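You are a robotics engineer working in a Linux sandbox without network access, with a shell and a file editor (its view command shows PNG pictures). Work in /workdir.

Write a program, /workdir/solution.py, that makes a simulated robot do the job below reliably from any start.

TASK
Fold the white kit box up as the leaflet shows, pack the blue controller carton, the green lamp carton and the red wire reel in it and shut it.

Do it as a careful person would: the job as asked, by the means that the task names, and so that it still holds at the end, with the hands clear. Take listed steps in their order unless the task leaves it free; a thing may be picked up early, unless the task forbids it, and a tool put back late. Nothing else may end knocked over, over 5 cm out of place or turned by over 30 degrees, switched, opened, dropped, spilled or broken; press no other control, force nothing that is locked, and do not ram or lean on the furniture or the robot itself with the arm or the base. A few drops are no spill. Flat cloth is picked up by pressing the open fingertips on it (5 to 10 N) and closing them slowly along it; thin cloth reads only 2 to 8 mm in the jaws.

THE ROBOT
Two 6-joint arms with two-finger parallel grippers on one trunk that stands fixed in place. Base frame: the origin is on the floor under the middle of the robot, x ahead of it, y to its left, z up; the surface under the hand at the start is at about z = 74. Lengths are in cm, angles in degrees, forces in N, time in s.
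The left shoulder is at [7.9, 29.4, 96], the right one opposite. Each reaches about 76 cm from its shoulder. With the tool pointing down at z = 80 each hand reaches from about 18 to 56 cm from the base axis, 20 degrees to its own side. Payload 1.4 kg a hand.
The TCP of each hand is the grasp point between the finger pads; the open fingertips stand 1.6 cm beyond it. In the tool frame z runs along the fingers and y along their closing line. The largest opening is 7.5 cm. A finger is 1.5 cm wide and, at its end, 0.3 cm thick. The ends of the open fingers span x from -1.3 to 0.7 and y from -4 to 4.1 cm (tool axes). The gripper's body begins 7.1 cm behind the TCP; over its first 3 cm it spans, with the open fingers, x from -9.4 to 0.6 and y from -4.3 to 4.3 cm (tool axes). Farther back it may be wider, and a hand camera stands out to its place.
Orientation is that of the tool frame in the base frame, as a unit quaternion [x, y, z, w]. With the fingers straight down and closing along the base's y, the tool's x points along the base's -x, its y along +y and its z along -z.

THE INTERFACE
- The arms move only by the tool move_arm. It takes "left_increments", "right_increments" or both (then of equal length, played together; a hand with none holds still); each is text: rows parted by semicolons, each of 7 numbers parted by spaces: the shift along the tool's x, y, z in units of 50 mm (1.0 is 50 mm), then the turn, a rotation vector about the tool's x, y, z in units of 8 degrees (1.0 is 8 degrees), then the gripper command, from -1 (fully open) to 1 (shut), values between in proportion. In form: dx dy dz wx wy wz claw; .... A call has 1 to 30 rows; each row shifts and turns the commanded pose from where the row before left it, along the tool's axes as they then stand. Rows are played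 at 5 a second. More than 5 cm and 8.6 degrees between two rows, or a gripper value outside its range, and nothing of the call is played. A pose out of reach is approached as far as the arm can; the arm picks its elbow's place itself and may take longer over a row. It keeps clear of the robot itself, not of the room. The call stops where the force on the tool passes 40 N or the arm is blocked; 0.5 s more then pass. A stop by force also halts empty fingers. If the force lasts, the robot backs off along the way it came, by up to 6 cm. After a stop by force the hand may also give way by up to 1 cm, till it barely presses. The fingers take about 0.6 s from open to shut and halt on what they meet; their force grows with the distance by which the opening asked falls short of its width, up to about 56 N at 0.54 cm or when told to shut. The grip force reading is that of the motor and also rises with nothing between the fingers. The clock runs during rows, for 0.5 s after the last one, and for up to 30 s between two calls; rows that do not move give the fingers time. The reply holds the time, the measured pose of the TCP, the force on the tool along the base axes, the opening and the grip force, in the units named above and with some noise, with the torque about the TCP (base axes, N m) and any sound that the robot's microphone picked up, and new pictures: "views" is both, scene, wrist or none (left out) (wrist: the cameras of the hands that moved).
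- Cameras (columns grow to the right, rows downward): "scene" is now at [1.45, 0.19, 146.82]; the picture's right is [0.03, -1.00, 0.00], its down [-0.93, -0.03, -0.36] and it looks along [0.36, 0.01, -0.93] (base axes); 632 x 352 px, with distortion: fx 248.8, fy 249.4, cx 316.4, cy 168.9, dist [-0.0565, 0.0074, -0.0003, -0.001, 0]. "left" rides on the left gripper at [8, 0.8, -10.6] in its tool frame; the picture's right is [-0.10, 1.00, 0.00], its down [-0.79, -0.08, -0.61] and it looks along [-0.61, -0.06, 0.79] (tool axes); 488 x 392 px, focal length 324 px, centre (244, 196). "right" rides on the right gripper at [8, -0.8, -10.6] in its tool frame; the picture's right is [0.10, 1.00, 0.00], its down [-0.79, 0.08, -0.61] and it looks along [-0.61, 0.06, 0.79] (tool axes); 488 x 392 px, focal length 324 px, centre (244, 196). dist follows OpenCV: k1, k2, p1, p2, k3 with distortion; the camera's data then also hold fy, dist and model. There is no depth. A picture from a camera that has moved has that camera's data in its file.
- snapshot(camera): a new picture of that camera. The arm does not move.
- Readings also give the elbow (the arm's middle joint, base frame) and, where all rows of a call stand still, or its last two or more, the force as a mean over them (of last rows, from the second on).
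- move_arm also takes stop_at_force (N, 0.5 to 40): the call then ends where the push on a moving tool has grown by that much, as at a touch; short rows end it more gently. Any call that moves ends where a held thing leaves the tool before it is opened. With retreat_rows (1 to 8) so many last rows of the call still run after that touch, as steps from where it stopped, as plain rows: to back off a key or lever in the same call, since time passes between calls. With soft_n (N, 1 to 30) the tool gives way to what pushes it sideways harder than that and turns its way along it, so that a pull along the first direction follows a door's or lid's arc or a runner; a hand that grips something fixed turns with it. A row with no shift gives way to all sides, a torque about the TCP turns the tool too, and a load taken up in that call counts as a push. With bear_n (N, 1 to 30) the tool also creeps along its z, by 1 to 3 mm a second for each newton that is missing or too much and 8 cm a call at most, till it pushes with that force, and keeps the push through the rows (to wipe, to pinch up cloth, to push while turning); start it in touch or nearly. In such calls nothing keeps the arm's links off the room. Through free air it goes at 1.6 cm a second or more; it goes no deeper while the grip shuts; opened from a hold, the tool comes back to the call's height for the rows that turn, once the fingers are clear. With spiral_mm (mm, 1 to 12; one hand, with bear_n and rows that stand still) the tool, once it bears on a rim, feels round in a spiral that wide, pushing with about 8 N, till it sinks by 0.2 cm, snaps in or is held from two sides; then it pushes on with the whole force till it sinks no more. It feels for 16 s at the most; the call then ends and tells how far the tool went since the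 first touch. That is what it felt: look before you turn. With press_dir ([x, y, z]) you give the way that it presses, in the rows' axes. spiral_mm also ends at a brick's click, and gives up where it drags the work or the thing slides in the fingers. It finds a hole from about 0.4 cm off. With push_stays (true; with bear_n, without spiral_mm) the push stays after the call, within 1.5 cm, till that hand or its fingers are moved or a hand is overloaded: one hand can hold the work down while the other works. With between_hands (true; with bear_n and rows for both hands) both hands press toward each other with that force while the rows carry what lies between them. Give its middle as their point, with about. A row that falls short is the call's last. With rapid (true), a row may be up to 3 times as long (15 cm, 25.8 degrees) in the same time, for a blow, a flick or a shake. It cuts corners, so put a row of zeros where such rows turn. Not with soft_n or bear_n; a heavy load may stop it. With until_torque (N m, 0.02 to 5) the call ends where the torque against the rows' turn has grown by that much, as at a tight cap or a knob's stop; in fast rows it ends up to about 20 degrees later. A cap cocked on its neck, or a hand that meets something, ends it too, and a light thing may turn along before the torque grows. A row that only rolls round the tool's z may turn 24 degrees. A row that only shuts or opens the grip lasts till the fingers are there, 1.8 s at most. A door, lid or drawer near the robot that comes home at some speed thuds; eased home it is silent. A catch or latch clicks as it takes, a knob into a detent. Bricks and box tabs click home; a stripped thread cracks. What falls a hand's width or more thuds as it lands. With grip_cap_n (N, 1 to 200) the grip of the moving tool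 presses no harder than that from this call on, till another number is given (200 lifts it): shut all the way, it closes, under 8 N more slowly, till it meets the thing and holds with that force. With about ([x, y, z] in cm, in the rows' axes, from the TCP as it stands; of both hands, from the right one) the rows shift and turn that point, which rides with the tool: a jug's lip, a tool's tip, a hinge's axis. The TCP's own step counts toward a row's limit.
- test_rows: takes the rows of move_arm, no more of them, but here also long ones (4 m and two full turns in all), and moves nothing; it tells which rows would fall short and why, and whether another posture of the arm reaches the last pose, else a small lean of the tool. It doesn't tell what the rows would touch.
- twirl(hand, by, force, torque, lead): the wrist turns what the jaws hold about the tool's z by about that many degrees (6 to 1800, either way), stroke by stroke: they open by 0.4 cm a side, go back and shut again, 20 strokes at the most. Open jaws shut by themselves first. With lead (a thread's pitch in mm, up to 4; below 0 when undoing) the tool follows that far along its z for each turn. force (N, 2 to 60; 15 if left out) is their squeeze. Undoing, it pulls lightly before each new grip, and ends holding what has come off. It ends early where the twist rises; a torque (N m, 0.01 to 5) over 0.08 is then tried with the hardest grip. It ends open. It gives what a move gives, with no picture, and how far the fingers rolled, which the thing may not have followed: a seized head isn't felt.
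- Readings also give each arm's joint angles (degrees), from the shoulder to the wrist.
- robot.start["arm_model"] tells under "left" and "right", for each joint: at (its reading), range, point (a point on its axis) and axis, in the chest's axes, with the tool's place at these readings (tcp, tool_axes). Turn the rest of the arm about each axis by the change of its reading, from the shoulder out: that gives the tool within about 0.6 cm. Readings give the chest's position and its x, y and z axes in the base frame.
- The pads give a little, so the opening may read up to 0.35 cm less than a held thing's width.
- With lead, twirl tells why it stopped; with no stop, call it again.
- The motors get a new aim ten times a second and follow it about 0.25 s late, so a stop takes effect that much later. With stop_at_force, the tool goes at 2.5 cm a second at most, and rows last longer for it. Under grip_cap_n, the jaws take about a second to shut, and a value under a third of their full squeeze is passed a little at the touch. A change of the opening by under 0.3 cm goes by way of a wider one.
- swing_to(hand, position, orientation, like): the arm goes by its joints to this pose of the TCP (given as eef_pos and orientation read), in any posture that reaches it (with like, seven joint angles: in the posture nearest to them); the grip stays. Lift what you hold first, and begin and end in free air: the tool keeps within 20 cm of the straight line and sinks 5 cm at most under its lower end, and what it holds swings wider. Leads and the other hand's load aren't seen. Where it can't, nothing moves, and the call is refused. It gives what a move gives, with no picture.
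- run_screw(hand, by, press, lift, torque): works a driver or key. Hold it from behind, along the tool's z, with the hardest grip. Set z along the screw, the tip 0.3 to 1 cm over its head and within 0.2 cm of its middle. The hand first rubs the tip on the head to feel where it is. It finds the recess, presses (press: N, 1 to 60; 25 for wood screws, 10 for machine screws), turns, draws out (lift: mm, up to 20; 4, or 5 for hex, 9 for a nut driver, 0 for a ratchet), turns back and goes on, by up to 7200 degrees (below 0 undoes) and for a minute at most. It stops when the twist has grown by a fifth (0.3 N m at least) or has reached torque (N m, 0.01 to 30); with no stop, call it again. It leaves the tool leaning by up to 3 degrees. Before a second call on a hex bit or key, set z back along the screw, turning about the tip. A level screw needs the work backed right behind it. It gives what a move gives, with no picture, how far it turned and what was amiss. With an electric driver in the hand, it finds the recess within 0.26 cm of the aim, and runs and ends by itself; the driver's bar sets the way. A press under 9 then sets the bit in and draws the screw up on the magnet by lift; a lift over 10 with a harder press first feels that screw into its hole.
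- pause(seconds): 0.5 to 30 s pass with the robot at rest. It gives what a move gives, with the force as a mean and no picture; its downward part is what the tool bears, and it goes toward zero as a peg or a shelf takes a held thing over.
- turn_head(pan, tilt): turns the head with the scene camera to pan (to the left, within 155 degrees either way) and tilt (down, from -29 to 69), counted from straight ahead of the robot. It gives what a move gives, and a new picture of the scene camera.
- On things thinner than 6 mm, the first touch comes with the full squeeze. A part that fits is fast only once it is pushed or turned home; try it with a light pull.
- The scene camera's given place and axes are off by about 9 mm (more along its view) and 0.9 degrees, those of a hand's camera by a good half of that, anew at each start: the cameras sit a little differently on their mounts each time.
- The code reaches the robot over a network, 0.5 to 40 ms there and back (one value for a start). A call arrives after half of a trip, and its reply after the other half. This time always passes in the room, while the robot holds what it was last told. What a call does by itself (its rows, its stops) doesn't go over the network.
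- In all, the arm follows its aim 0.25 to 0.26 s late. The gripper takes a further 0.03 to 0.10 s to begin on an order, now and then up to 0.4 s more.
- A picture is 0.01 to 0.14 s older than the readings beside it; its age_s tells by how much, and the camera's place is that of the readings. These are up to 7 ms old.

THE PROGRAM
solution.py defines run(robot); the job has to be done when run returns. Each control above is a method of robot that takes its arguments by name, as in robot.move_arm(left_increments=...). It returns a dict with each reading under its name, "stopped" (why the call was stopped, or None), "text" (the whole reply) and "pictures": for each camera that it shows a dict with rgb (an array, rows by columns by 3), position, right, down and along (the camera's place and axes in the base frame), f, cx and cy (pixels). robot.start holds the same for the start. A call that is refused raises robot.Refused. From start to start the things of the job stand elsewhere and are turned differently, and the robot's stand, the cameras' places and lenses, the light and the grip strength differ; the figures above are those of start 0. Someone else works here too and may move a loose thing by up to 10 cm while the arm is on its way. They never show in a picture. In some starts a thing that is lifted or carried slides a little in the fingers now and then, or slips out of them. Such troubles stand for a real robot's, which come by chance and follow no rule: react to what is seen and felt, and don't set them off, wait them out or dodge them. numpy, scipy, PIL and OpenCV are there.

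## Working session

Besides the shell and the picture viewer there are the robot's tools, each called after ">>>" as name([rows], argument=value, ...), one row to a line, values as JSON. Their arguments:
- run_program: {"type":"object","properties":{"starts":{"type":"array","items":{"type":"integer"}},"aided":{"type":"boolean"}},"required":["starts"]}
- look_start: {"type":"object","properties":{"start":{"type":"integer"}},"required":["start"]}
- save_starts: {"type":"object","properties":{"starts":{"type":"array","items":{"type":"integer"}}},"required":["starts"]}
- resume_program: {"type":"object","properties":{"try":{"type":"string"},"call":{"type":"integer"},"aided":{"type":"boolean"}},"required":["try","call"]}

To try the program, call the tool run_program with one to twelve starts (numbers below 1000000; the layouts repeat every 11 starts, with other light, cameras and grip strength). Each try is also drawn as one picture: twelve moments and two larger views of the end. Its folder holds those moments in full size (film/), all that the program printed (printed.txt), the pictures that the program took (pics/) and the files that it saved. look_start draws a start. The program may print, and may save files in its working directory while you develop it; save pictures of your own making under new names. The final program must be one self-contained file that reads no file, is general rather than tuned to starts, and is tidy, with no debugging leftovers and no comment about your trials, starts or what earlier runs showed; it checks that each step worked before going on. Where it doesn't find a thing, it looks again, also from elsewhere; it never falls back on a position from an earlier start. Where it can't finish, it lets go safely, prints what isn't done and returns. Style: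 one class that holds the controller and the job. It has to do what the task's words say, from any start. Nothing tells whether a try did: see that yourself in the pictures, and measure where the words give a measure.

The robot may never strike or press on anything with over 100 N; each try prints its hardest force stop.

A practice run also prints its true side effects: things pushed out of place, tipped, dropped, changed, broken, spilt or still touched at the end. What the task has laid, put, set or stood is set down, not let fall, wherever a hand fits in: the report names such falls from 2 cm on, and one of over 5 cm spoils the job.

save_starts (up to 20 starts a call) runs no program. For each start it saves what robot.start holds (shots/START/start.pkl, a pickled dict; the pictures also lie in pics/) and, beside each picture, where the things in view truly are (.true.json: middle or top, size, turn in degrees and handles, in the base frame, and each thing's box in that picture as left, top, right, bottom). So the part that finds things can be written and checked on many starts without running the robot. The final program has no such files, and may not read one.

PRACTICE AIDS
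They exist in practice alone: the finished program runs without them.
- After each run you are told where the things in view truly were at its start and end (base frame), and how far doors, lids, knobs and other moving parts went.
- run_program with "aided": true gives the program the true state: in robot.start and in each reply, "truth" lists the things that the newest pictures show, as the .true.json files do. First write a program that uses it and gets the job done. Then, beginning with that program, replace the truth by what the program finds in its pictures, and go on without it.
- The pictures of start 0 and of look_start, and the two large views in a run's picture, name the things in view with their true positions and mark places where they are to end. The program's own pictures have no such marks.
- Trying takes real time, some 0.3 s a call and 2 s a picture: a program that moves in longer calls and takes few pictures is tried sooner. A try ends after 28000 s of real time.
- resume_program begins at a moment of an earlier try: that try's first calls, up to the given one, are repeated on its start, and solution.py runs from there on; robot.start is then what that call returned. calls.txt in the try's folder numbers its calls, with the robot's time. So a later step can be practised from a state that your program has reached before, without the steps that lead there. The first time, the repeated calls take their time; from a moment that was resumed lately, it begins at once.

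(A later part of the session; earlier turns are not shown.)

```bash
cd /workdir && cat src/c_vision.py
```

```text
    # ---------------------------------------------------------------- pictures

    def view(self, name):
        """A new picture, with the camera at its calibrated place and the robot masked out."""
        view = camera_of(self.call('snapshot', camera=name)['pictures'][name])
        view.name, view.given = name, (view.p, view.R)
        view.q = None if name == 'scene' else self.joints(name)
        view.p, view.R = self.camera_pose(view, self.arm, self.head)
        view.mask = self.robot_mask(view)
        if name not in self.colours:
            self.colours[name] = self.learn_colours(view)
        wood, card = self.colours[name]
        blueness = view.rgb[..., 2] - wood[2] / wood[0] * view.rgb[..., 0]
        view.white = cv2.GaussianBlur(blueness, (0, 0), 0.6)
        view.balanced = view.rgb / card
        return view

    def camera_pose(self, view, arms, head):
        p, R = view.given
        if view.name == 'scene':
            return p + head[:3], from_rotvec(head[3:]) @ R
        nominal, arm = self.nominal[view.name], arms[view.name]
        (read, read_axes), (true, true_axes) = forward(nominal, view.q)[:2], forward(arm, view.q)[:2]
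        axes = R @ nominal.eye_axes.T
        tip = true + (p - axes @ nominal.eye - read)
        axes = true_axes @ read_axes.T @ axes
        return tip + axes @ arm.eye, axes @ arm.eye_axes

    def robot_mask(self, view):
        mask = np.zeros(view.rgb.shape[:2], np.uint8)
        for hand in HANDS:
            tip, R, joints, _ = forward(self.arm[hand], self.joints(hand))
            own, half = view.name == hand, self.width(hand) / 2
            margin = 0.35 if hand in self.tips else 1.0
            margin += 0 if own else 0.4
            solids = [[(x, y, z) for x in (1, -9.6) for y in (-6.5, 6.5) for z in (-8.3, -13)]]
            sections = ((margin, -0.5, 0.25), (-4, -4.2, 1.0), (-8.7, -9.4, 2.6))
            for way in (1, -1):
                solids += [[(x, way * (half + y), z) for z, fin, thick in pair
                            for x in (0.6 + margin, fin - margin) for y in (-margin, thick + margin)]
                           for pair in (sections[:2], sections[1:])]
            solids = [tip + np.array(solid) @ R.T for solid in solids]
            if not own:
                ball = np.vstack([np.eye(3), -np.eye(3)])
                wrist = tip - 16 * R[:, 2]
                for a, b, radius in ((wrist, tip + R @ self.arm[hand].eye, 3.2),
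                                     (wrist, joints[4], 6.5), (joints[4], joints[3], 7),
                                     (joints[3], joints[2], 8), (joints[2], joints[1], 8)):
                    solids.append(np.vstack([a + radius * ball, b + radius * ball]))
            for solid in solids:
                if ((solid - view.p) @ view.R[:, 2] > 3).any():
                    outline = cv2.convexHull(project(view, solid).astype(np.int32))
                    cv2.fillConvexPoly(mask, outline, 1)
        return mask

    @staticmethod
    def learn_colours(view):
        """The colours that this camera gives to the wood and to the white card."""
        table = grid(28, 62, -35, 35, TABLE, 0.4)
        colours = resample(view, view.rgb, table)[resample(view, view.mask, table, 1) == 0]
        colours = colours[colours[:, 0] > 40]
        if len(colours) < 200:
            raise Trouble(f'the {view.name} camera does not see the table')
        ratio = colours[:, 2] / colours[:, 0]
        split = np.mean(np.percentile(ratio, [5, 92]))
        return np.median(colours[ratio < split], 0), np.median(colours[ratio >= split], 0)

    def cardness(self, view, points):
        """From -1 for wood to 1 for card at these points, and 0 where the view cannot tell."""
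        wood, card = self.colours[view.name]
        colours = resample(view, view.balanced, points)
        ratio, low = colours[..., 2] / (colours[..., 0] + 1e-3), wood[2] / wood[0] * card[0] / card[2]
        score = np.clip(2 * (ratio - low) / (1 - low) - 1, -1, 1)
        seen = (resample(view, view.mask, points, 1) == 0) & (colours[..., 0] > 0.15)
        return (score * seen * np.where(score > 0, np.minimum(colours[..., 0] / 0.6, 1), 1)).astype(np.float32)

    # ---------------------------------------------------------------- the box

    def search_box(self, view, turns):
        """Match the box's silhouette, turned by each of these angles, all over the table."""
        step, reach = 0.5, 32
        x, y, yaw = self.box
        around = grid(x - reach, x + reach + 0.1, y - reach, y + reach + 0.1, TABLE, step)
        depth, _ = cast(panel_frames(self.box, self.bend), view.p, around.reshape(-1, 3) - view.p)
        shape = (depth < 2).reshape(around.shape[:2]).astype(np.float32)
        template = 2.5 * shape - 1.5 * cv2.dilate(shape, np.ones((11, 11)))
        seen = self.cardness(view, grid(15 - reach, 70 + reach, -40 - reach, 40 + reach, TABLE, step))
        matches = []
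        for angle in turns:
            spin = cv2.getRotationMatrix2D((reach / step, reach / step), float(angle), 1)
            scores = cv2.matchTemplate(seen, cv2.warpAffine(template, spin, shape.shape), cv2.TM_CCORR)
            _, score, _, (column, row) = cv2.minMaxLoc(scores)
            matches.append((score, 15 + row * step, -40 + column * step, wrap(yaw + angle)))
        return vec(*max(matches)[1:])

    @staticmethod
    def fit(views, box, bend, spread, reach):
        """Fit the box's edges to the views.

        The unknowns are the box's x, y and yaw, the bends, and a shift and a turn of each camera.
        `spread` is how far each may stray, `reach` how far off an edge is first looked for.
        """
        first = 3 + len(CREASES)
        prior = np.r_[box, [bend[name] for name in CREASES], np.zeros(6 * len(views))]
        state, free = prior.copy(), np.flatnonzero(spread)
        pull = np.diag(spread[free] ** -2.0)

        def unpack(x):
            cameras = [nudged(view, change) for view, change in zip(views, x[first:].reshape(-1, 6))]
            return panel_frames(x[:3], dict(zip(CREASES, x[3:first]))), cameras

        def misses(x):
            frames, cameras = unpack(x)
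            return np.concatenate([((project(camera, edge_points(frames, which)) - target) * normals).sum(1)
                                   for camera, (which, target, normals, *_) in zip(cameras, matches)])

        for span in np.r_[np.geomspace(reach, 0.2, int(3 + 2 * np.sqrt(reach))), 0.2]:
            frames, cameras = unpack(state)
            matches = []
            for camera in cameras:
                which, pixels, normals = visible_edges(frames, camera, np.arange(len(EDGE_POINT)))
                window = max(2, span * camera.lens[0, 0] / norm(camera.p - frames[1][0]))
                shift, clear = find_edges(camera, pixels, normals, window)
                matches.append((which, pixels + shift[:, None] * normals, normals, clear,
                                np.full(len(which), window)))
            which, _, _, clear, window = (np.concatenate(part) for part in zip(*matches))
            miss = misses(state)
            J = np.stack([misses(state + 0.01 * np.eye(len(state))[k]) - miss for k in free], 1) / 0.01
            for share in (0.6, 0.4, 0.25, 0.18):
                scale = np.maximum(share * window, 0.7)
                weight = clear / (1 + (miss / scale) ** 2) ** 2 / (2 * scale) ** 2
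                knowledge = J.T @ (J * weight[:, None])
                change = -np.linalg.solve(knowledge + pull,
                                          J.T @ (weight * miss) + pull @ (state - prior)[free])
                state[free] += change
                miss = miss + J @ change
        good = (clear > 0.25) & (abs(miss) < 1.5)
        return SimpleNamespace(
            box=state[:3], bend=dict(zip(CREASES, state[3:first])), cameras=unpack(state)[1],
            knowledge=knowledge, good=good, panel=EDGE_PANEL[which],
            share=good.sum() / (len(good) + 10))

    def sight_blank(self, view, slack):
        """Locate a camera against the flat blank, for the calibration; None if that fails."""
        spread = np.r_[np.zeros(3 + len(CREASES)), np.repeat([slack, 2 * slack], 3)]
        for reach in (2 * slack, slack, 3 * slack):
            fit = self.fit([view], self.box, self.bend, spread, reach)
            if fit.share > 0.7 and fit.good.sum() > 100:
                camera, R = fit.cameras[0], turn(Z, self.box[2])
                noise = np.linalg.inv(fit.knowledge + 1e-3 * np.eye(6)) + np.diag(np.repeat([0.05, 0.15], 3) ** 2)
                return SimpleNamespace(
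                    name=view.name, given=view.given, q=view.q, p=(camera.p - self.at(0, 0, 0)) @ R,
                    R=R.T @ camera.R, weight=np.linalg.cholesky(np.linalg.inv(noise)).T)
        return None

    def find_tips(self, hand, views):
        """The directions, in the hand camera's axes, in which it sees its two open fingertips."""
        brightest = cv2.GaussianBlur(np.max([view.rgb.mean(2) for view in views], 0), (0, 0), 0.7)
        camera = placed(views[0], self.nominal[hand].eye, self.nominal[hand].eye_axes)
        found = []
        for way in (1, -1):
            tip = vec(0.48, way * 3.98, 0)
            left, top = project(camera, tip).astype(int) - 45
            window = brightest[top:top + 100, left:left + 90]
            dark, light = np.percentile(window, [2, 60])
            _, labels = cv2.connectedComponents((window < (dark + light) / 2).astype(np.uint8))
            rows, columns = np.nonzero(np.isin(labels, labels[-1]) & (labels > 0))
            if light > 2.2 * dark and len(rows) and rows.min() > 0:
                pixel = left + columns[rows <= rows.min() + 2].mean(), top + rows.min()
                found.append((tip, rays(camera, [pixel])[0] @ camera.R))
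        return found

    def calibrate(self):
        """Work out the errors of the arms and cameras from pictures of the flat blank."""
        stations = ((0, 6, 15, 0, 0), (-6, 9, 8, 0, 35), (5, 5, 10, -70, 0), (-4, 0, 9, 30, -10),
                    (3, 8, 11, -125, 5), (2, -3, 8, 0, 22), (-8, 4, 12, -35, 12))
        sightings = [self.sight_blank(self.view('scene'), 1.0)]
        for hand in HANDS:
            side, shoulder = SIDE[hand], self.arm[hand].point[0] * [1, 1, 0] + TABLE * Z
            middle = self.at(0, 3, 0) - shoulder
            middle = shoulder + middle * min(1, 44 / norm(middle))
            views = []
            for x, y, z, roll, lean in stations:
                goal = middle + (x, side * y, z), tool(level(180 + side * roll), side * Y, lean), OPEN
                if self.reachable(hand, [goal]) and goal[0][0] < self.leaflet - 14:
                    self.travel({hand: goal}, height=8)
                    views.append(self.view(hand))
            self.retire(hand)
            found = [self.sight_blank(view, 0.8 if self.sightings else 1.8) for view in views]
            if sum(sighting is not None for sighting in found) < 3:
                raise Trouble(f'the {hand} camera does not make out the blank')
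            sightings += found
            self.tips[hand] = self.find_tips(hand, views)
        self.sightings.append((self.box, [sighting for sighting in sightings if sighting]))
        self.adjust()

    def adjust(self):
        """Choose the errors, and the places of the blank, that fit all sightings best."""
        spread = np.r_[ARM_ERRORS, ARM_ERRORS, HEAD_ERRORS, [5, 5, 8] * len(self.sightings)]

        def unpack(x):
            x = x * spread
            arms = {hand: with_errors(self.nominal[hand], errors)
                    for hand, errors in zip(HANDS, x[:36].reshape(2, 18))}
            boxes = [box + change for (box, _), change in zip(self.sightings, x[42:].reshape(-1, 3))]
            return arms, x[36:42], boxes

        def misses(x):
            arms, head, boxes = unpack(x)
            parts = [x]
            for box, (_, sightings) in zip(boxes, self.sightings):
                origin, axes = vec(*box[:2], TABLE), turn(Z, box[2])
                for seen in sightings:
                    p, R = self.camera_pose(seen, arms, head)
                    miss = np.r_[p - origin - axes @ seen.p, to_rotvec(R @ (axes @ seen.R).T)]
                    parts.append(seen.weight @ miss)
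            for hand, arm in arms.items():
                for tip, direction in self.tips[hand]:
                    local = (tip - arm.eye) @ arm.eye_axes
                    parts.append((local - local[2] * direction)[:2] / 0.04)
            return np.concatenate(parts)

        best = least_squares(misses, np.zeros(len(spread)), loss='soft_l1', f_scale=2.5, max_nfev=25).x
        self.arm, self.head, boxes = unpack(best)
        self.box = boxes[-1]

    def at(self, x, y, z):
        """A point of the box frame in the base frame."""
        return vec(*self.box[:2], TABLE) + self.way(vec(x, y, z))

    def way(self, direction):
        return turn(Z, self.box[2]) @ direction

    def best_bend(self, views, name, angles):
        """That angle of a crease for which the views show the most of its panels' edges."""
        moving = {name}
        for panel, (parent, *_) in PANELS.items():
            if parent in moving:
                moving.add(panel)
        which = np.flatnonzero(np.isin(EDGE_PANEL, [NAMES.index(panel) for panel in moving]))

        def evidence(angle):
            frames, total = panel_frames(self.box, {**self.bend, name: angle}), 0
            for view in views:
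                _, pixels, normals = visible_edges(frames, view, which)
                window = max(1.5, 0.25 * view.lens[0, 0] / norm(view.p - frames[1][0]))
                shift, clear = find_edges(view, pixels, normals, window)
                total += (clear * np.exp(-0.5 * (shift / window) ** 2) - 0.3).sum()
            return total

        return max(angles, key=evidence)

    def look(self, *cameras, changed=None, moved=0.5):
        """Find the box and its bends anew.

        `changed` names the creases just worked on, each with the range that it may now lie in;
        `moved` is how far the box may have gone.
        """
        views = [self.view(name) for name in cameras or ('scene',)]
        changed = changed or {}

        def refit(loose, moved):
            spread = np.r_[moved, moved, 4 * moved, [loose.get(name, 1.5) for name in CREASES]]
            for view in views:
                spread = np.r_[spread, np.repeat([0.03, 0.02] if view.name == 'scene' else [0.1, 0.25], 3)]
            return self.fit(views, self.box, self.bend, spread, 1.5 * moved + 0.3)

        fit = refit({}, moved)
        if fit.share < 0.5:
            if 'scene' not in cameras and cameras:
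                views.append(self.view('scene'))
            self.box = self.search_box(next(view for view in views if view.name == 'scene'), range(-45, 46, 3))
            fit = max(fit, refit({}, 1.0), key=lambda result: result.share)
        self.box = fit.box
        if changed:
            for name, (low, high) in changed.items():
                self.bend[name] = self.best_bend(views, name, np.arange(low, high + 1, 3.0))
            fit = refit(dict.fromkeys(changed, 6), 0.3)
        if fit.share < 0.4:
            raise Trouble('the box is not to be seen as expected')
        self.box, self.bend = fit.box, fit.bend
        return fit

    # ---------------------------------------------------------------- the room and the items

    def survey(self):
        """Find the blank, the table's front edge and the leaflet."""
        self.travel({hand: (vec(30, 40 * SIDE[hand], TABLE + 19), tool(-X), OPEN) for hand in HANDS},
                    height=19)
        for tilt in (60, 54, 66):
            self.call('turn_head', pan=0, tilt=tilt)
            view = self.view('scene')
            self.box = vec(40, 0, 0)
            self.box = self.search_box(view, range(0, 360, 4))
            spread = np.r_[2, 2, 5, np.zeros(len(CREASES)), HEAD_ERRORS]
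            fit = self.fit([view], self.box, self.bend, spread, 1.5)
            if fit.share > 0.6:
                break
        else:
            raise Trouble('the flat blank is not to be seen')
        self.box = fit.box
        view = fit.cameras[0]
        table = grid(8, 95, -25, 25, TABLE, 0.5)
        depth, _ = cast(panel_frames(self.box, self.bend), view.p, table.reshape(-1, 3) - view.p)
        bare = cv2.erode((depth > 2).reshape(table.shape[:2]).astype(np.uint8), np.ones((5, 5))) > 0
        seen, red = self.cardness(view, table), resample(view, view.rgb, table)[..., 0]
        wood = (seen < -0.3) & (red > 0.6 * self.colours['scene'][0][0])
        self.table_edge = table[np.argmax(wood.sum(1) > 0.5 * bare.sum(1)), 0, 0]
        upright = cv2.erode(((seen > -0.2) & bare).astype(np.uint8), np.ones((15, 7)), anchor=(3, 0))
        beyond = table[upright.any(1) & (table[:, 0, 0] > self.table_edge + 35), 0, 0]
        self.leaflet = beyond.min() if len(beyond) else 80

    def find_carton(self, view, name, height):
        """Centre and heading of a carton whose bottom is this high, from its coloured outline."""
        r, g, b = np.moveaxis(cv2.GaussianBlur(view.balanced, (0, 0), 0.6), -1, 0)
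        if name == BLUE:
            coloured = (b > 1.25 * r + 0.03) & (b > 1.15 * g)
        else:
            coloured = (g > 1.12 * r + 0.02) & (g > 1.12 * b)
        blobs = cv2.morphologyEx(coloured.astype(np.uint8), cv2.MORPH_CLOSE, np.ones((5, 5)))
        length, width = ITEMS[name]
        corners = np.array([(x * length / 2, y * width / 2, z * ITEM_HEIGHT)
                            for x in (1, -1) for y in (1, -1) for z in (0, 1)])
        compass = np.array([level(angle)[:2] for angle in range(0, 360, 10)]).T
        top, found = TABLE + height + ITEM_HEIGHT, []
        for contour in cv2.findContours(blobs, cv2.RETR_EXTERNAL, cv2.CHAIN_APPROX_SIMPLE)[0]:
            outline = on_plane(view, cv2.convexHull(contour), top)[:, :2].astype(np.float32)
            x, y = outline.mean(0)
            if not (0.5 < cv2.contourArea(outline) / (length * width) < 2.2 and 12 < x < 75 and abs(y) < 55):
                continue
            extent = (outline @ compass).max(0)

            def misses(pose):
                ends = vec(*pose[:2], TABLE + height) + corners @ turn(Z, pose[2]).T - view.p
                shadow = view.p + ends * (top - view.p[2]) / ends[:, 2:]
                return np.r_[(shadow[:, :2] @ compass).max(0) - extent - pose[3], pose[3]]

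            found += [least_squares(misses, (x, y, yaw, 0.1), loss='cauchy', f_scale=0.15)
                      for yaw in (0, 45, 90, 135)]
        found = [fit for fit in found if np.median(abs(fit.fun)) < 0.3 and abs(fit.x[3] - 0.2) < 0.6]
        return min(found, key=lambda fit: fit.cost).x[:3] if found else None

    def find_reel(self, view, height):
        """Centre of the reel whose bottom is this high: a white label inside a dark rim."""
        step = 0.12
        table = grid(12, 70, -52, 55, TABLE + height + ITEM_HEIGHT, step)
        light = resample(view, np.sqrt(view.balanced[..., 2]), table)
        radius = np.linalg.norm(np.mgrid[-20:21, -20:21], axis=0) * step
        label, rim = (radius > 0.6) & (radius < 1.55), (radius > 1.95) & (radius < 2.3)
        compass = np.arctan2(*np.mgrid[-20:21, -20:21]) // (np.pi / 3) % 6

        def mean(zone):
            return cv2.filter2D(light, -1, (zone / zone.sum()).astype(np.float32))

        steps = np.sort([mean(label & (compass == k)) - mean(rim & (compass == k)) for k in range(6)], 0)
        score = (steps[0] + steps[1] + steps.mean(0)) / 3 / (mean(label) + 0.1)
        row, column = np.unravel_index(score.argmax(), score.shape)
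        return vec(*table[row, column, :2], 0) if score[row, column] > 0.2 else None

    def find_item(self, view, name, height=0.0):
        return self.find_reel(view, height) if name == REEL else self.find_carton(view, name, height)
```

```bash
cd /workdir && cat src/d_items.py src/y_job.py dev/harness.py dev/build.py solution.py
```

```text
    def locate(self, *names):
        """Find these items from the head, and if need be from other places with the hands."""
        missing = set(names)
        for x, y in ((None, None), (28, 46), (42, 22), (28, 14)):
            cameras = ['scene']
            if x is not None:
                self.travel({hand: (vec(x, y * SIDE[hand], TABLE + 19), tool(-X), OPEN) for hand in HANDS})
                cameras += HANDS
            for camera in cameras:
                view = self.view(camera) if missing else None
                for name in sorted(missing):
                    place = self.find_item(view, name)
                    if place is not None:
                        self.items[name] = place
                        missing.remove(name)
            if not missing:
                return self.retire(*HANDS) if x is not None else None
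        raise Trouble('not found: ' + ', '.join(sorted(missing)))

    # ---------------------------------------------------------------- carrying the items

    def grasps(self, name):
        """The hands and axes that can take an item across its width, the most upright first."""
        x, y, yaw = self.items[name]
        for lean in (0, 8, -8, 16, -16):
            for hand in sorted(HANDS, key=lambda hand: -SIDE[hand] * y):
                inward = unit((self.arm[hand].point[0] - (x, y, 0)) * [1, 1, 0])
                ways = [inward, -X, Y, -Y] if name == REEL else [level(yaw), -level(yaw)]
                for camera in sorted(ways, key=lambda way: -way @ inward):
                    R = tool(camera, camera, lean)
                    if self.reachable(hand, [(vec(x, y, TABLE + z), R) for z in (5, 0.5, 8)], OPEN) == 3:
                        yield hand, R

    def draw_in(self, name):
        """Press on an item that lies too near or too far for a grasp and slide it into reach."""
        p = vec(*self.items[name][:2], TABLE + ITEM_HEIGHT)
        hand = 'left' if p[1] > 0 else 'right'
        way = unit((self.home(hand)[0] + 6 * X - p) * [1, 1, 0]) if p[0] > 35 else X
        for lean in (0, 15, 30):
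            for camera in (-X, -Y * SIDE[hand]):
                R = tool(camera, way, lean)
                if self.reachable(hand, [(p + 6 * Z, R), (p, R), (p + 7 * way, R)]) == 3:
                    self.travel({hand: (p + 2 * Z, R, 0)}, height=7, grip_cap_n=200)
                    asked = self.press(hand, p, R, 7)
                    self.go(hand, *[self.pushing(hand, p + k * way, R, -asked * Z) for k in range(1, 8)])
                    self.go(hand, (p + 7 * way + Z, R), step=0.3)
                    return self.retire(hand)
        raise Trouble(f'the {name} is out of reach')

    def pick(self, name, choose):
        """Take an item. `choose` turns the possible grasps into a hand, its axes and a plan."""
        hand = None
        for _ in range(5):
            before, last = self.items[name], hand
            choice = choose(self.grasps(name))
            hand = choice and choice[0]
            if last not in (None, hand):
                self.retire(last)
            if choice is None:
                self.draw_in(name)
                self.locate(name)
                continue
            hand, R, plan = choice
            self.travel({hand: (vec(*before[:2], TABLE + 6), R, OPEN)}, height=8, grip_cap_n=200)
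            seen = self.find_item(self.view(hand), name)
            if seen is None:
                self.retire(hand)
                self.locate(name)
                continue
            self.items[name] = seen
            twist = wrap(2 * (seen[2] - before[2])) / 2
            if norm((seen - before)[:2]) < 1.2 and abs(twist) < 8:
                break
        else:
            raise Trouble(f'the {name} cannot be taken')
        p, R = vec(*seen[:2], TABLE + 0.45), turn(Z, twist) @ R
        self.settle(hand, p + 2.3 * Z, R)
        self.go(hand, (p, R), stop_at_force=14)
        self.grip(hand, 0, 14)
        if abs(self.width(hand) + 0.1 - ITEMS[name][1]) > 0.45:
            raise Trouble(f'the {name} is not between the fingers')
        return hand, plan

    def release(self, hand, p, R):
        """Set a held item down with the fingertips at p, let go of it and rise."""
        self.move({hand: [(p, R)]}, step=1, stop_at_force=12)
        p, R = self.aim(hand)
        if p[2] > TABLE + 1.6:
            raise Trouble('something is in the way of the item')
        self.grip(hand, min(OPEN, self.width(hand) + 0.9))
        self.go(hand, (p - 2.5 * R[:, 2], R), (p - 2.5 * R[:, 2] + 5 * Z, R), step=2)

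    def parking_place(self, name, grasps):
        """A grasp, and a free place for the item beside the working area with the tool's axes there."""
        outline = edge_points(panel_frames(self.box, self.bend), np.arange(0, len(EDGE_POINT), 8))
        others = [place[:2] for other, place in self.items.items() if other != name]
        for hand, R in grasps:
            axes = turn(Z, 180 - heading(R[:, 0])) @ R
            for y in (38, 41, 44):
                for x in sorted(np.arange(max(self.table_edge + 7, 27), 52), key=lambda x: abs(x - 33)):
                    p = vec(x, y * SIDE[hand], TABLE + 0.55)
                    if (np.linalg.norm(outline - p, axis=1).min() > 7
                            and all(norm(p[:2] - other) > 10 for other in others)
                            and self.reachable(hand, [(p, axes), (p + 8 * Z, axes)]) == 2):
                        return hand, R, (p, axes)
        return None

    def park(self, name):
        """Put an item aside if it lies where the box is to be worked on."""
        self.locate(name)
        if abs(self.items[name][1]) > 35.5:
            return
        hand, (p, R) = self.pick(name, lambda grasps: self.parking_place(name, grasps))
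        line = np.linspace(self.items[name][:2], p[:2], 20)
        blocked = any(np.linalg.norm(line - place[:2], axis=1).min() < 9
                      for other, place in self.items.items() if other != name)
        height = 3.2 if blocked else 1.8
        self.travel({hand: (vec(*p[:2], TABLE + height), R, 0)}, height=height)
        self.release(hand, p, R)
        seen = self.find_item(self.view(hand), name)
        self.retire(hand)
        if seen is None or abs(seen[1]) < 34:
            raise Trouble(f'the {name} has not arrived at the side')
        self.items[name] = seen

    # ---------------------------------------------------------------- moving the box

    def slide(self, spots, to):
        """Press on the flat blank at these spots and draw it toward the pose `to`."""
        axes = {hand: tool(-X, SIDE[hand] * Y, 12) for hand in spots}
        self.travel({hand: (spots[hand] + 2 * Z, axes[hand], 0) for hand in spots}, height=7, grip_cap_n=200)
        asked = {hand: self.press(hand, spots[hand], axes[hand], 9) for hand in spots}
        origin, change = self.at(0, 0, 0), to - self.box
        paths = {hand: [] for hand in spots}
        for part in np.linspace(0, 1, int(norm(change[:2]) + abs(change[2]) / 5) + 3):
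            for hand, spot in spots.items():
                p = origin + part * vec(*change[:2], 0) + turn(Z, part * change[2]) @ (spot - origin)
                paths[hand].append(self.pushing(hand, p, axes[hand], -asked[hand] * Z))
        if not self.move(paths, wait=1):
            raise Trouble('the blank does not slide')
        self.move({hand: [(path[-1][0] + (TABLE + 1.3 - path[-1][0][2]) * Z, axes[hand])]
                   for hand, path in paths.items()}, step=0.3)
        self.box = to
        self.retire(*spots)

    def line_up(self):
        """Bring the blank in front of the robot, its lid pointing away."""
        goal = vec(max(min(36, self.leaflet - 32), self.table_edge + 6), 0, -90)
        for _ in range(10):
            self.look(moved=2)
            shift, spin = (goal - self.box)[:2], wrap(goal[2] - self.box[2])
            middle = self.at(0, 0, CARD)
            if norm(shift) < 1.5 and abs(spin) < 4:
                return
            if norm(shift) > 6 or abs(spin) < 4:
                hand = 'left' if middle[1] > 0 else 'right'
                spot = middle + 4 * unit((self.arm[hand].point[0] - middle) * [1, 1, 0])
                self.slide({hand: spot}, vec(*goal[:2], self.box[2]))
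            else:
                spin = spin / np.ceil(abs(spin) / 50)
                self.slide({hand: middle + 10.5 * SIDE[hand] * level(90 - spin / 2) for hand in HANDS},
                           vec(*goal[:2], self.box[2] + spin))
        raise Trouble('the blank cannot be lined up')

    # ---------------------------------------------------------------- the job

    def prepare(self):
        self.persist(self.survey)
        self.persist(self.calibrate)
        self.locate(*ITEMS)
        for name in sorted(ITEMS, key=lambda name: -abs(self.items[name][1])):
            self.persist(self.park, name)
        self.persist(self.line_up)
        self.persist(self.calibrate)

    def steps(self):
        return [('make room', self.prepare)]

    def work(self):
        steps = self.steps()
        for done, (_, step) in enumerate(steps):
            try:
                step()
            except (Trouble, self.robot.Refused) as trouble:
                print(f'Stopped: {trouble}. Not done: ' + '; '.join(text for text, _ in steps[done:]) + '.')
                return


def run(robot):
    KitBoxPacker(robot).work()
"""dev wrapper: logs against truth, checkpoints and resume"""
import sys,glob,pickle,time,traceback,os
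sys.path.insert(0,'/workdir/dev')
from box import *
np.set_printoptions(precision=2,suppress=True,linewidth=200)
SH={'left side':'LS','right side':'RS','left front ear':'LF','left back ear':'LB','right front ear':'RF','right back ear':'RB','front wall':'FW','wall top':'WT','inner wall':'IW','back wall':'BW','lid':'LID','left wing':'LW','right wing':'RW','flap':'FL'}
class Dev(KitBoxPacker):
    until=None; watch=(); verbose=False
    def __init__(s,robot):
        s.f=open('log.txt','a'); s.t0=time.time()
        if 'arm_model' in robot.start and robot.start['clock']<0.01:
            s.n=0; s.T={}; s.stage=0; super().__init__(robot); s.note(robot.start)
        else:
            key=(round(robot.start['clock'],1),tuple(robot.start['left_eef_pos']),tuple(robot.start['right_eef_pos'])); best=None
            for f in sorted(glob.glob('/workdir/runs/*/ck*.key')):
                k=pickle.load(open(f,'rb')); d=abs(k[0]-key[0])+norm(np.subtract(k[1],key[1]))+norm(np.subtract(k[2],key[2]))
                if best is None or d<=best[0]: best=d,f
            assert best[0]<0.6,best
            s.__dict__.update(pickle.load(open(best[1][:-4]+'.pkl','rb'))); s.robot=robot; s.P('resumed',best)
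    def P(s,*a): print(s.n,*a,file=s.f,flush=True)
    def note(s,r):
        for t in r.get('truth') or []:
            s.T[t['name'].replace('white kit box ','').replace('lid wing','wing').replace('lid flap','flap').replace('white kit box','box')]=t
    def call(s,control,**kw):
        r=super().call(control,**kw); s.n+=1; s.note(r)
        if control!='snapshot':
            for l in r['text'].split('\n'):
                if not l.startswith(('clock','left_','right_','chest','head pan','left joints','right joints','stops so far')): s.P('  !',l[:170])
        if s.verbose and control!='snapshot': s.rep(sys._getframe(1).f_code.co_name)
        return r
    def rep(s,tag=''):
        st=[f.name for f in traceback.extract_stack() if f.filename.endswith('box.py') and f.name not in('call','play','move','go','persist')]
        b=s.T.get('box'); t=' '
        for h in HANDS:
            p,R=s.pose(h); Rb=turn(Z,s.box[2])
            if p[2]<TABLE+14: t+='%s%s F%s w%.1f '%(h[0],((p-s.at(0,0,0))@Rb).round(1),(s.force(h)@Rb).round(0).astype(int),s.width(h))
        s.P('/'.join(st[-2:])+t+' '.join('%s=%.0f'%(SH[k],s.T[k]['now']) for k in s.watch if k in s.T),*(['box',b['centre'],b['yaw'],b['tilt']] if b else []))
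    def view(s,name):
        v=super().view(name)
        pickle.dump(dict(name=v.name,p=v.p,R=v.R,lens=v.lens,dist=v.dist,mask=v.mask,rgb=v.rgb.astype(np.uint8),colours=s.colours[name],box=s.box,bend=dict(s.bend),T=dict(s.T)),open('v%04d.pkl'%s.n,'wb')); return v
    def compare(s):
        b=s.T.get('box')
        t='box %s'%s.box.round(1)+(' err %s'%vec(*(s.box[:2]-b['centre'][:2]),wrap(s.box[2]-b['yaw'])).round(1) if b else '')
        return t+' '+' '.join('%s=%.0f%s'%(SH[k],v,'(%.0f)'%s.T[k]['now'] if k in s.T and abs(v-s.T[k]['now'])>2.5 else '') for k,v in s.bend.items() if abs(v)>3 or abs(s.T.get(k,{'now':0})['now'])>3)
    def look(s,*a,**kw):
        f=super().look(*a,**kw); s.P('look',''.join(c[0] for c in a),'%.2f'%f.share,s.compare()); return f
    def survey(s):
        super().survey(); s.P('survey',s.compare(),'edge',s.table_edge,'leaflet',s.leaflet)
    def calibrate(s):
        t=time.time(); super().calibrate(); s.P('calibrated',s.compare(),len(s.sightings[-1][1]),'tips',[len(v) for v in s.tips.values()],'%.0fs'%(time.time()-t),*[(s.nominal[h].at-s.arm[h].at).round(1) for h in HANDS])
    def find_item(s,view,name,height=0.):
        p=super().find_item(view,name,height); t=s.T.get(name)
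        s.P('item',name[:4],view.name[0],None if p is None else p.round(1),'' if p is None or not t else 'err %s'%vec(*(p[:2]-t['centre'][:2]),0 if name==REEL else wrap(2*(p[2]-t['yaw']))/2).round(1)); return p
    def persist(s,action,*a,**kw):
        def logged(*a):
            try: return action(*a)
            except Trouble as e:
                s.P('TROUBLE',e,[f.name for f in traceback.extract_tb(e.__traceback__)][1:]); s.rep()
                if getattr(s,'strict',False): raise RuntimeError(e)
                raise
        return super().persist(logged,*a,**kw)
    def mark(s,tag):
        s.call('pause',seconds=0.5); s.P('MARK',tag,'clock',s.read['clock'],'real %.0f'%(time.time()-s.t0))
        pickle.dump((round(s.read['clock'],1),tuple(s.read['left_eef_pos']),tuple(s.read['right_eef_pos'])),open('ck%04d.key'%s.n,'wb'))
        d={k:v for k,v in s.__dict__.items() if k not in('robot','f','t0','until','watch','verbose','strict')}; d['read']={k:v for k,v in s.read.items() if k not in('pictures','truth')}
        pickle.dump(d,open('ck%04d.pkl'%s.n,'wb'))
    def work(s):
        steps=s.steps()
        try:
            while s.stage<min(len(steps),s.until or 99):
                steps[s.stage][1](); s.stage+=1; s.mark('%d %s'%(s.stage,steps[s.stage-1][0]))
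        except Exception as e:
            s.P('FAILED',traceback.format_exc()[-700:]); print('FAILED',e)
import glob
open('/workdir/dev/box.py','w').write(''.join(open(f).read() for f in sorted(glob.glob('/workdir/src/*.py'))))
import sys; sys.path.insert(0,'/workdir/dev')
from harness import *
def run(robot):
    s=Dev(robot); s.work()
```

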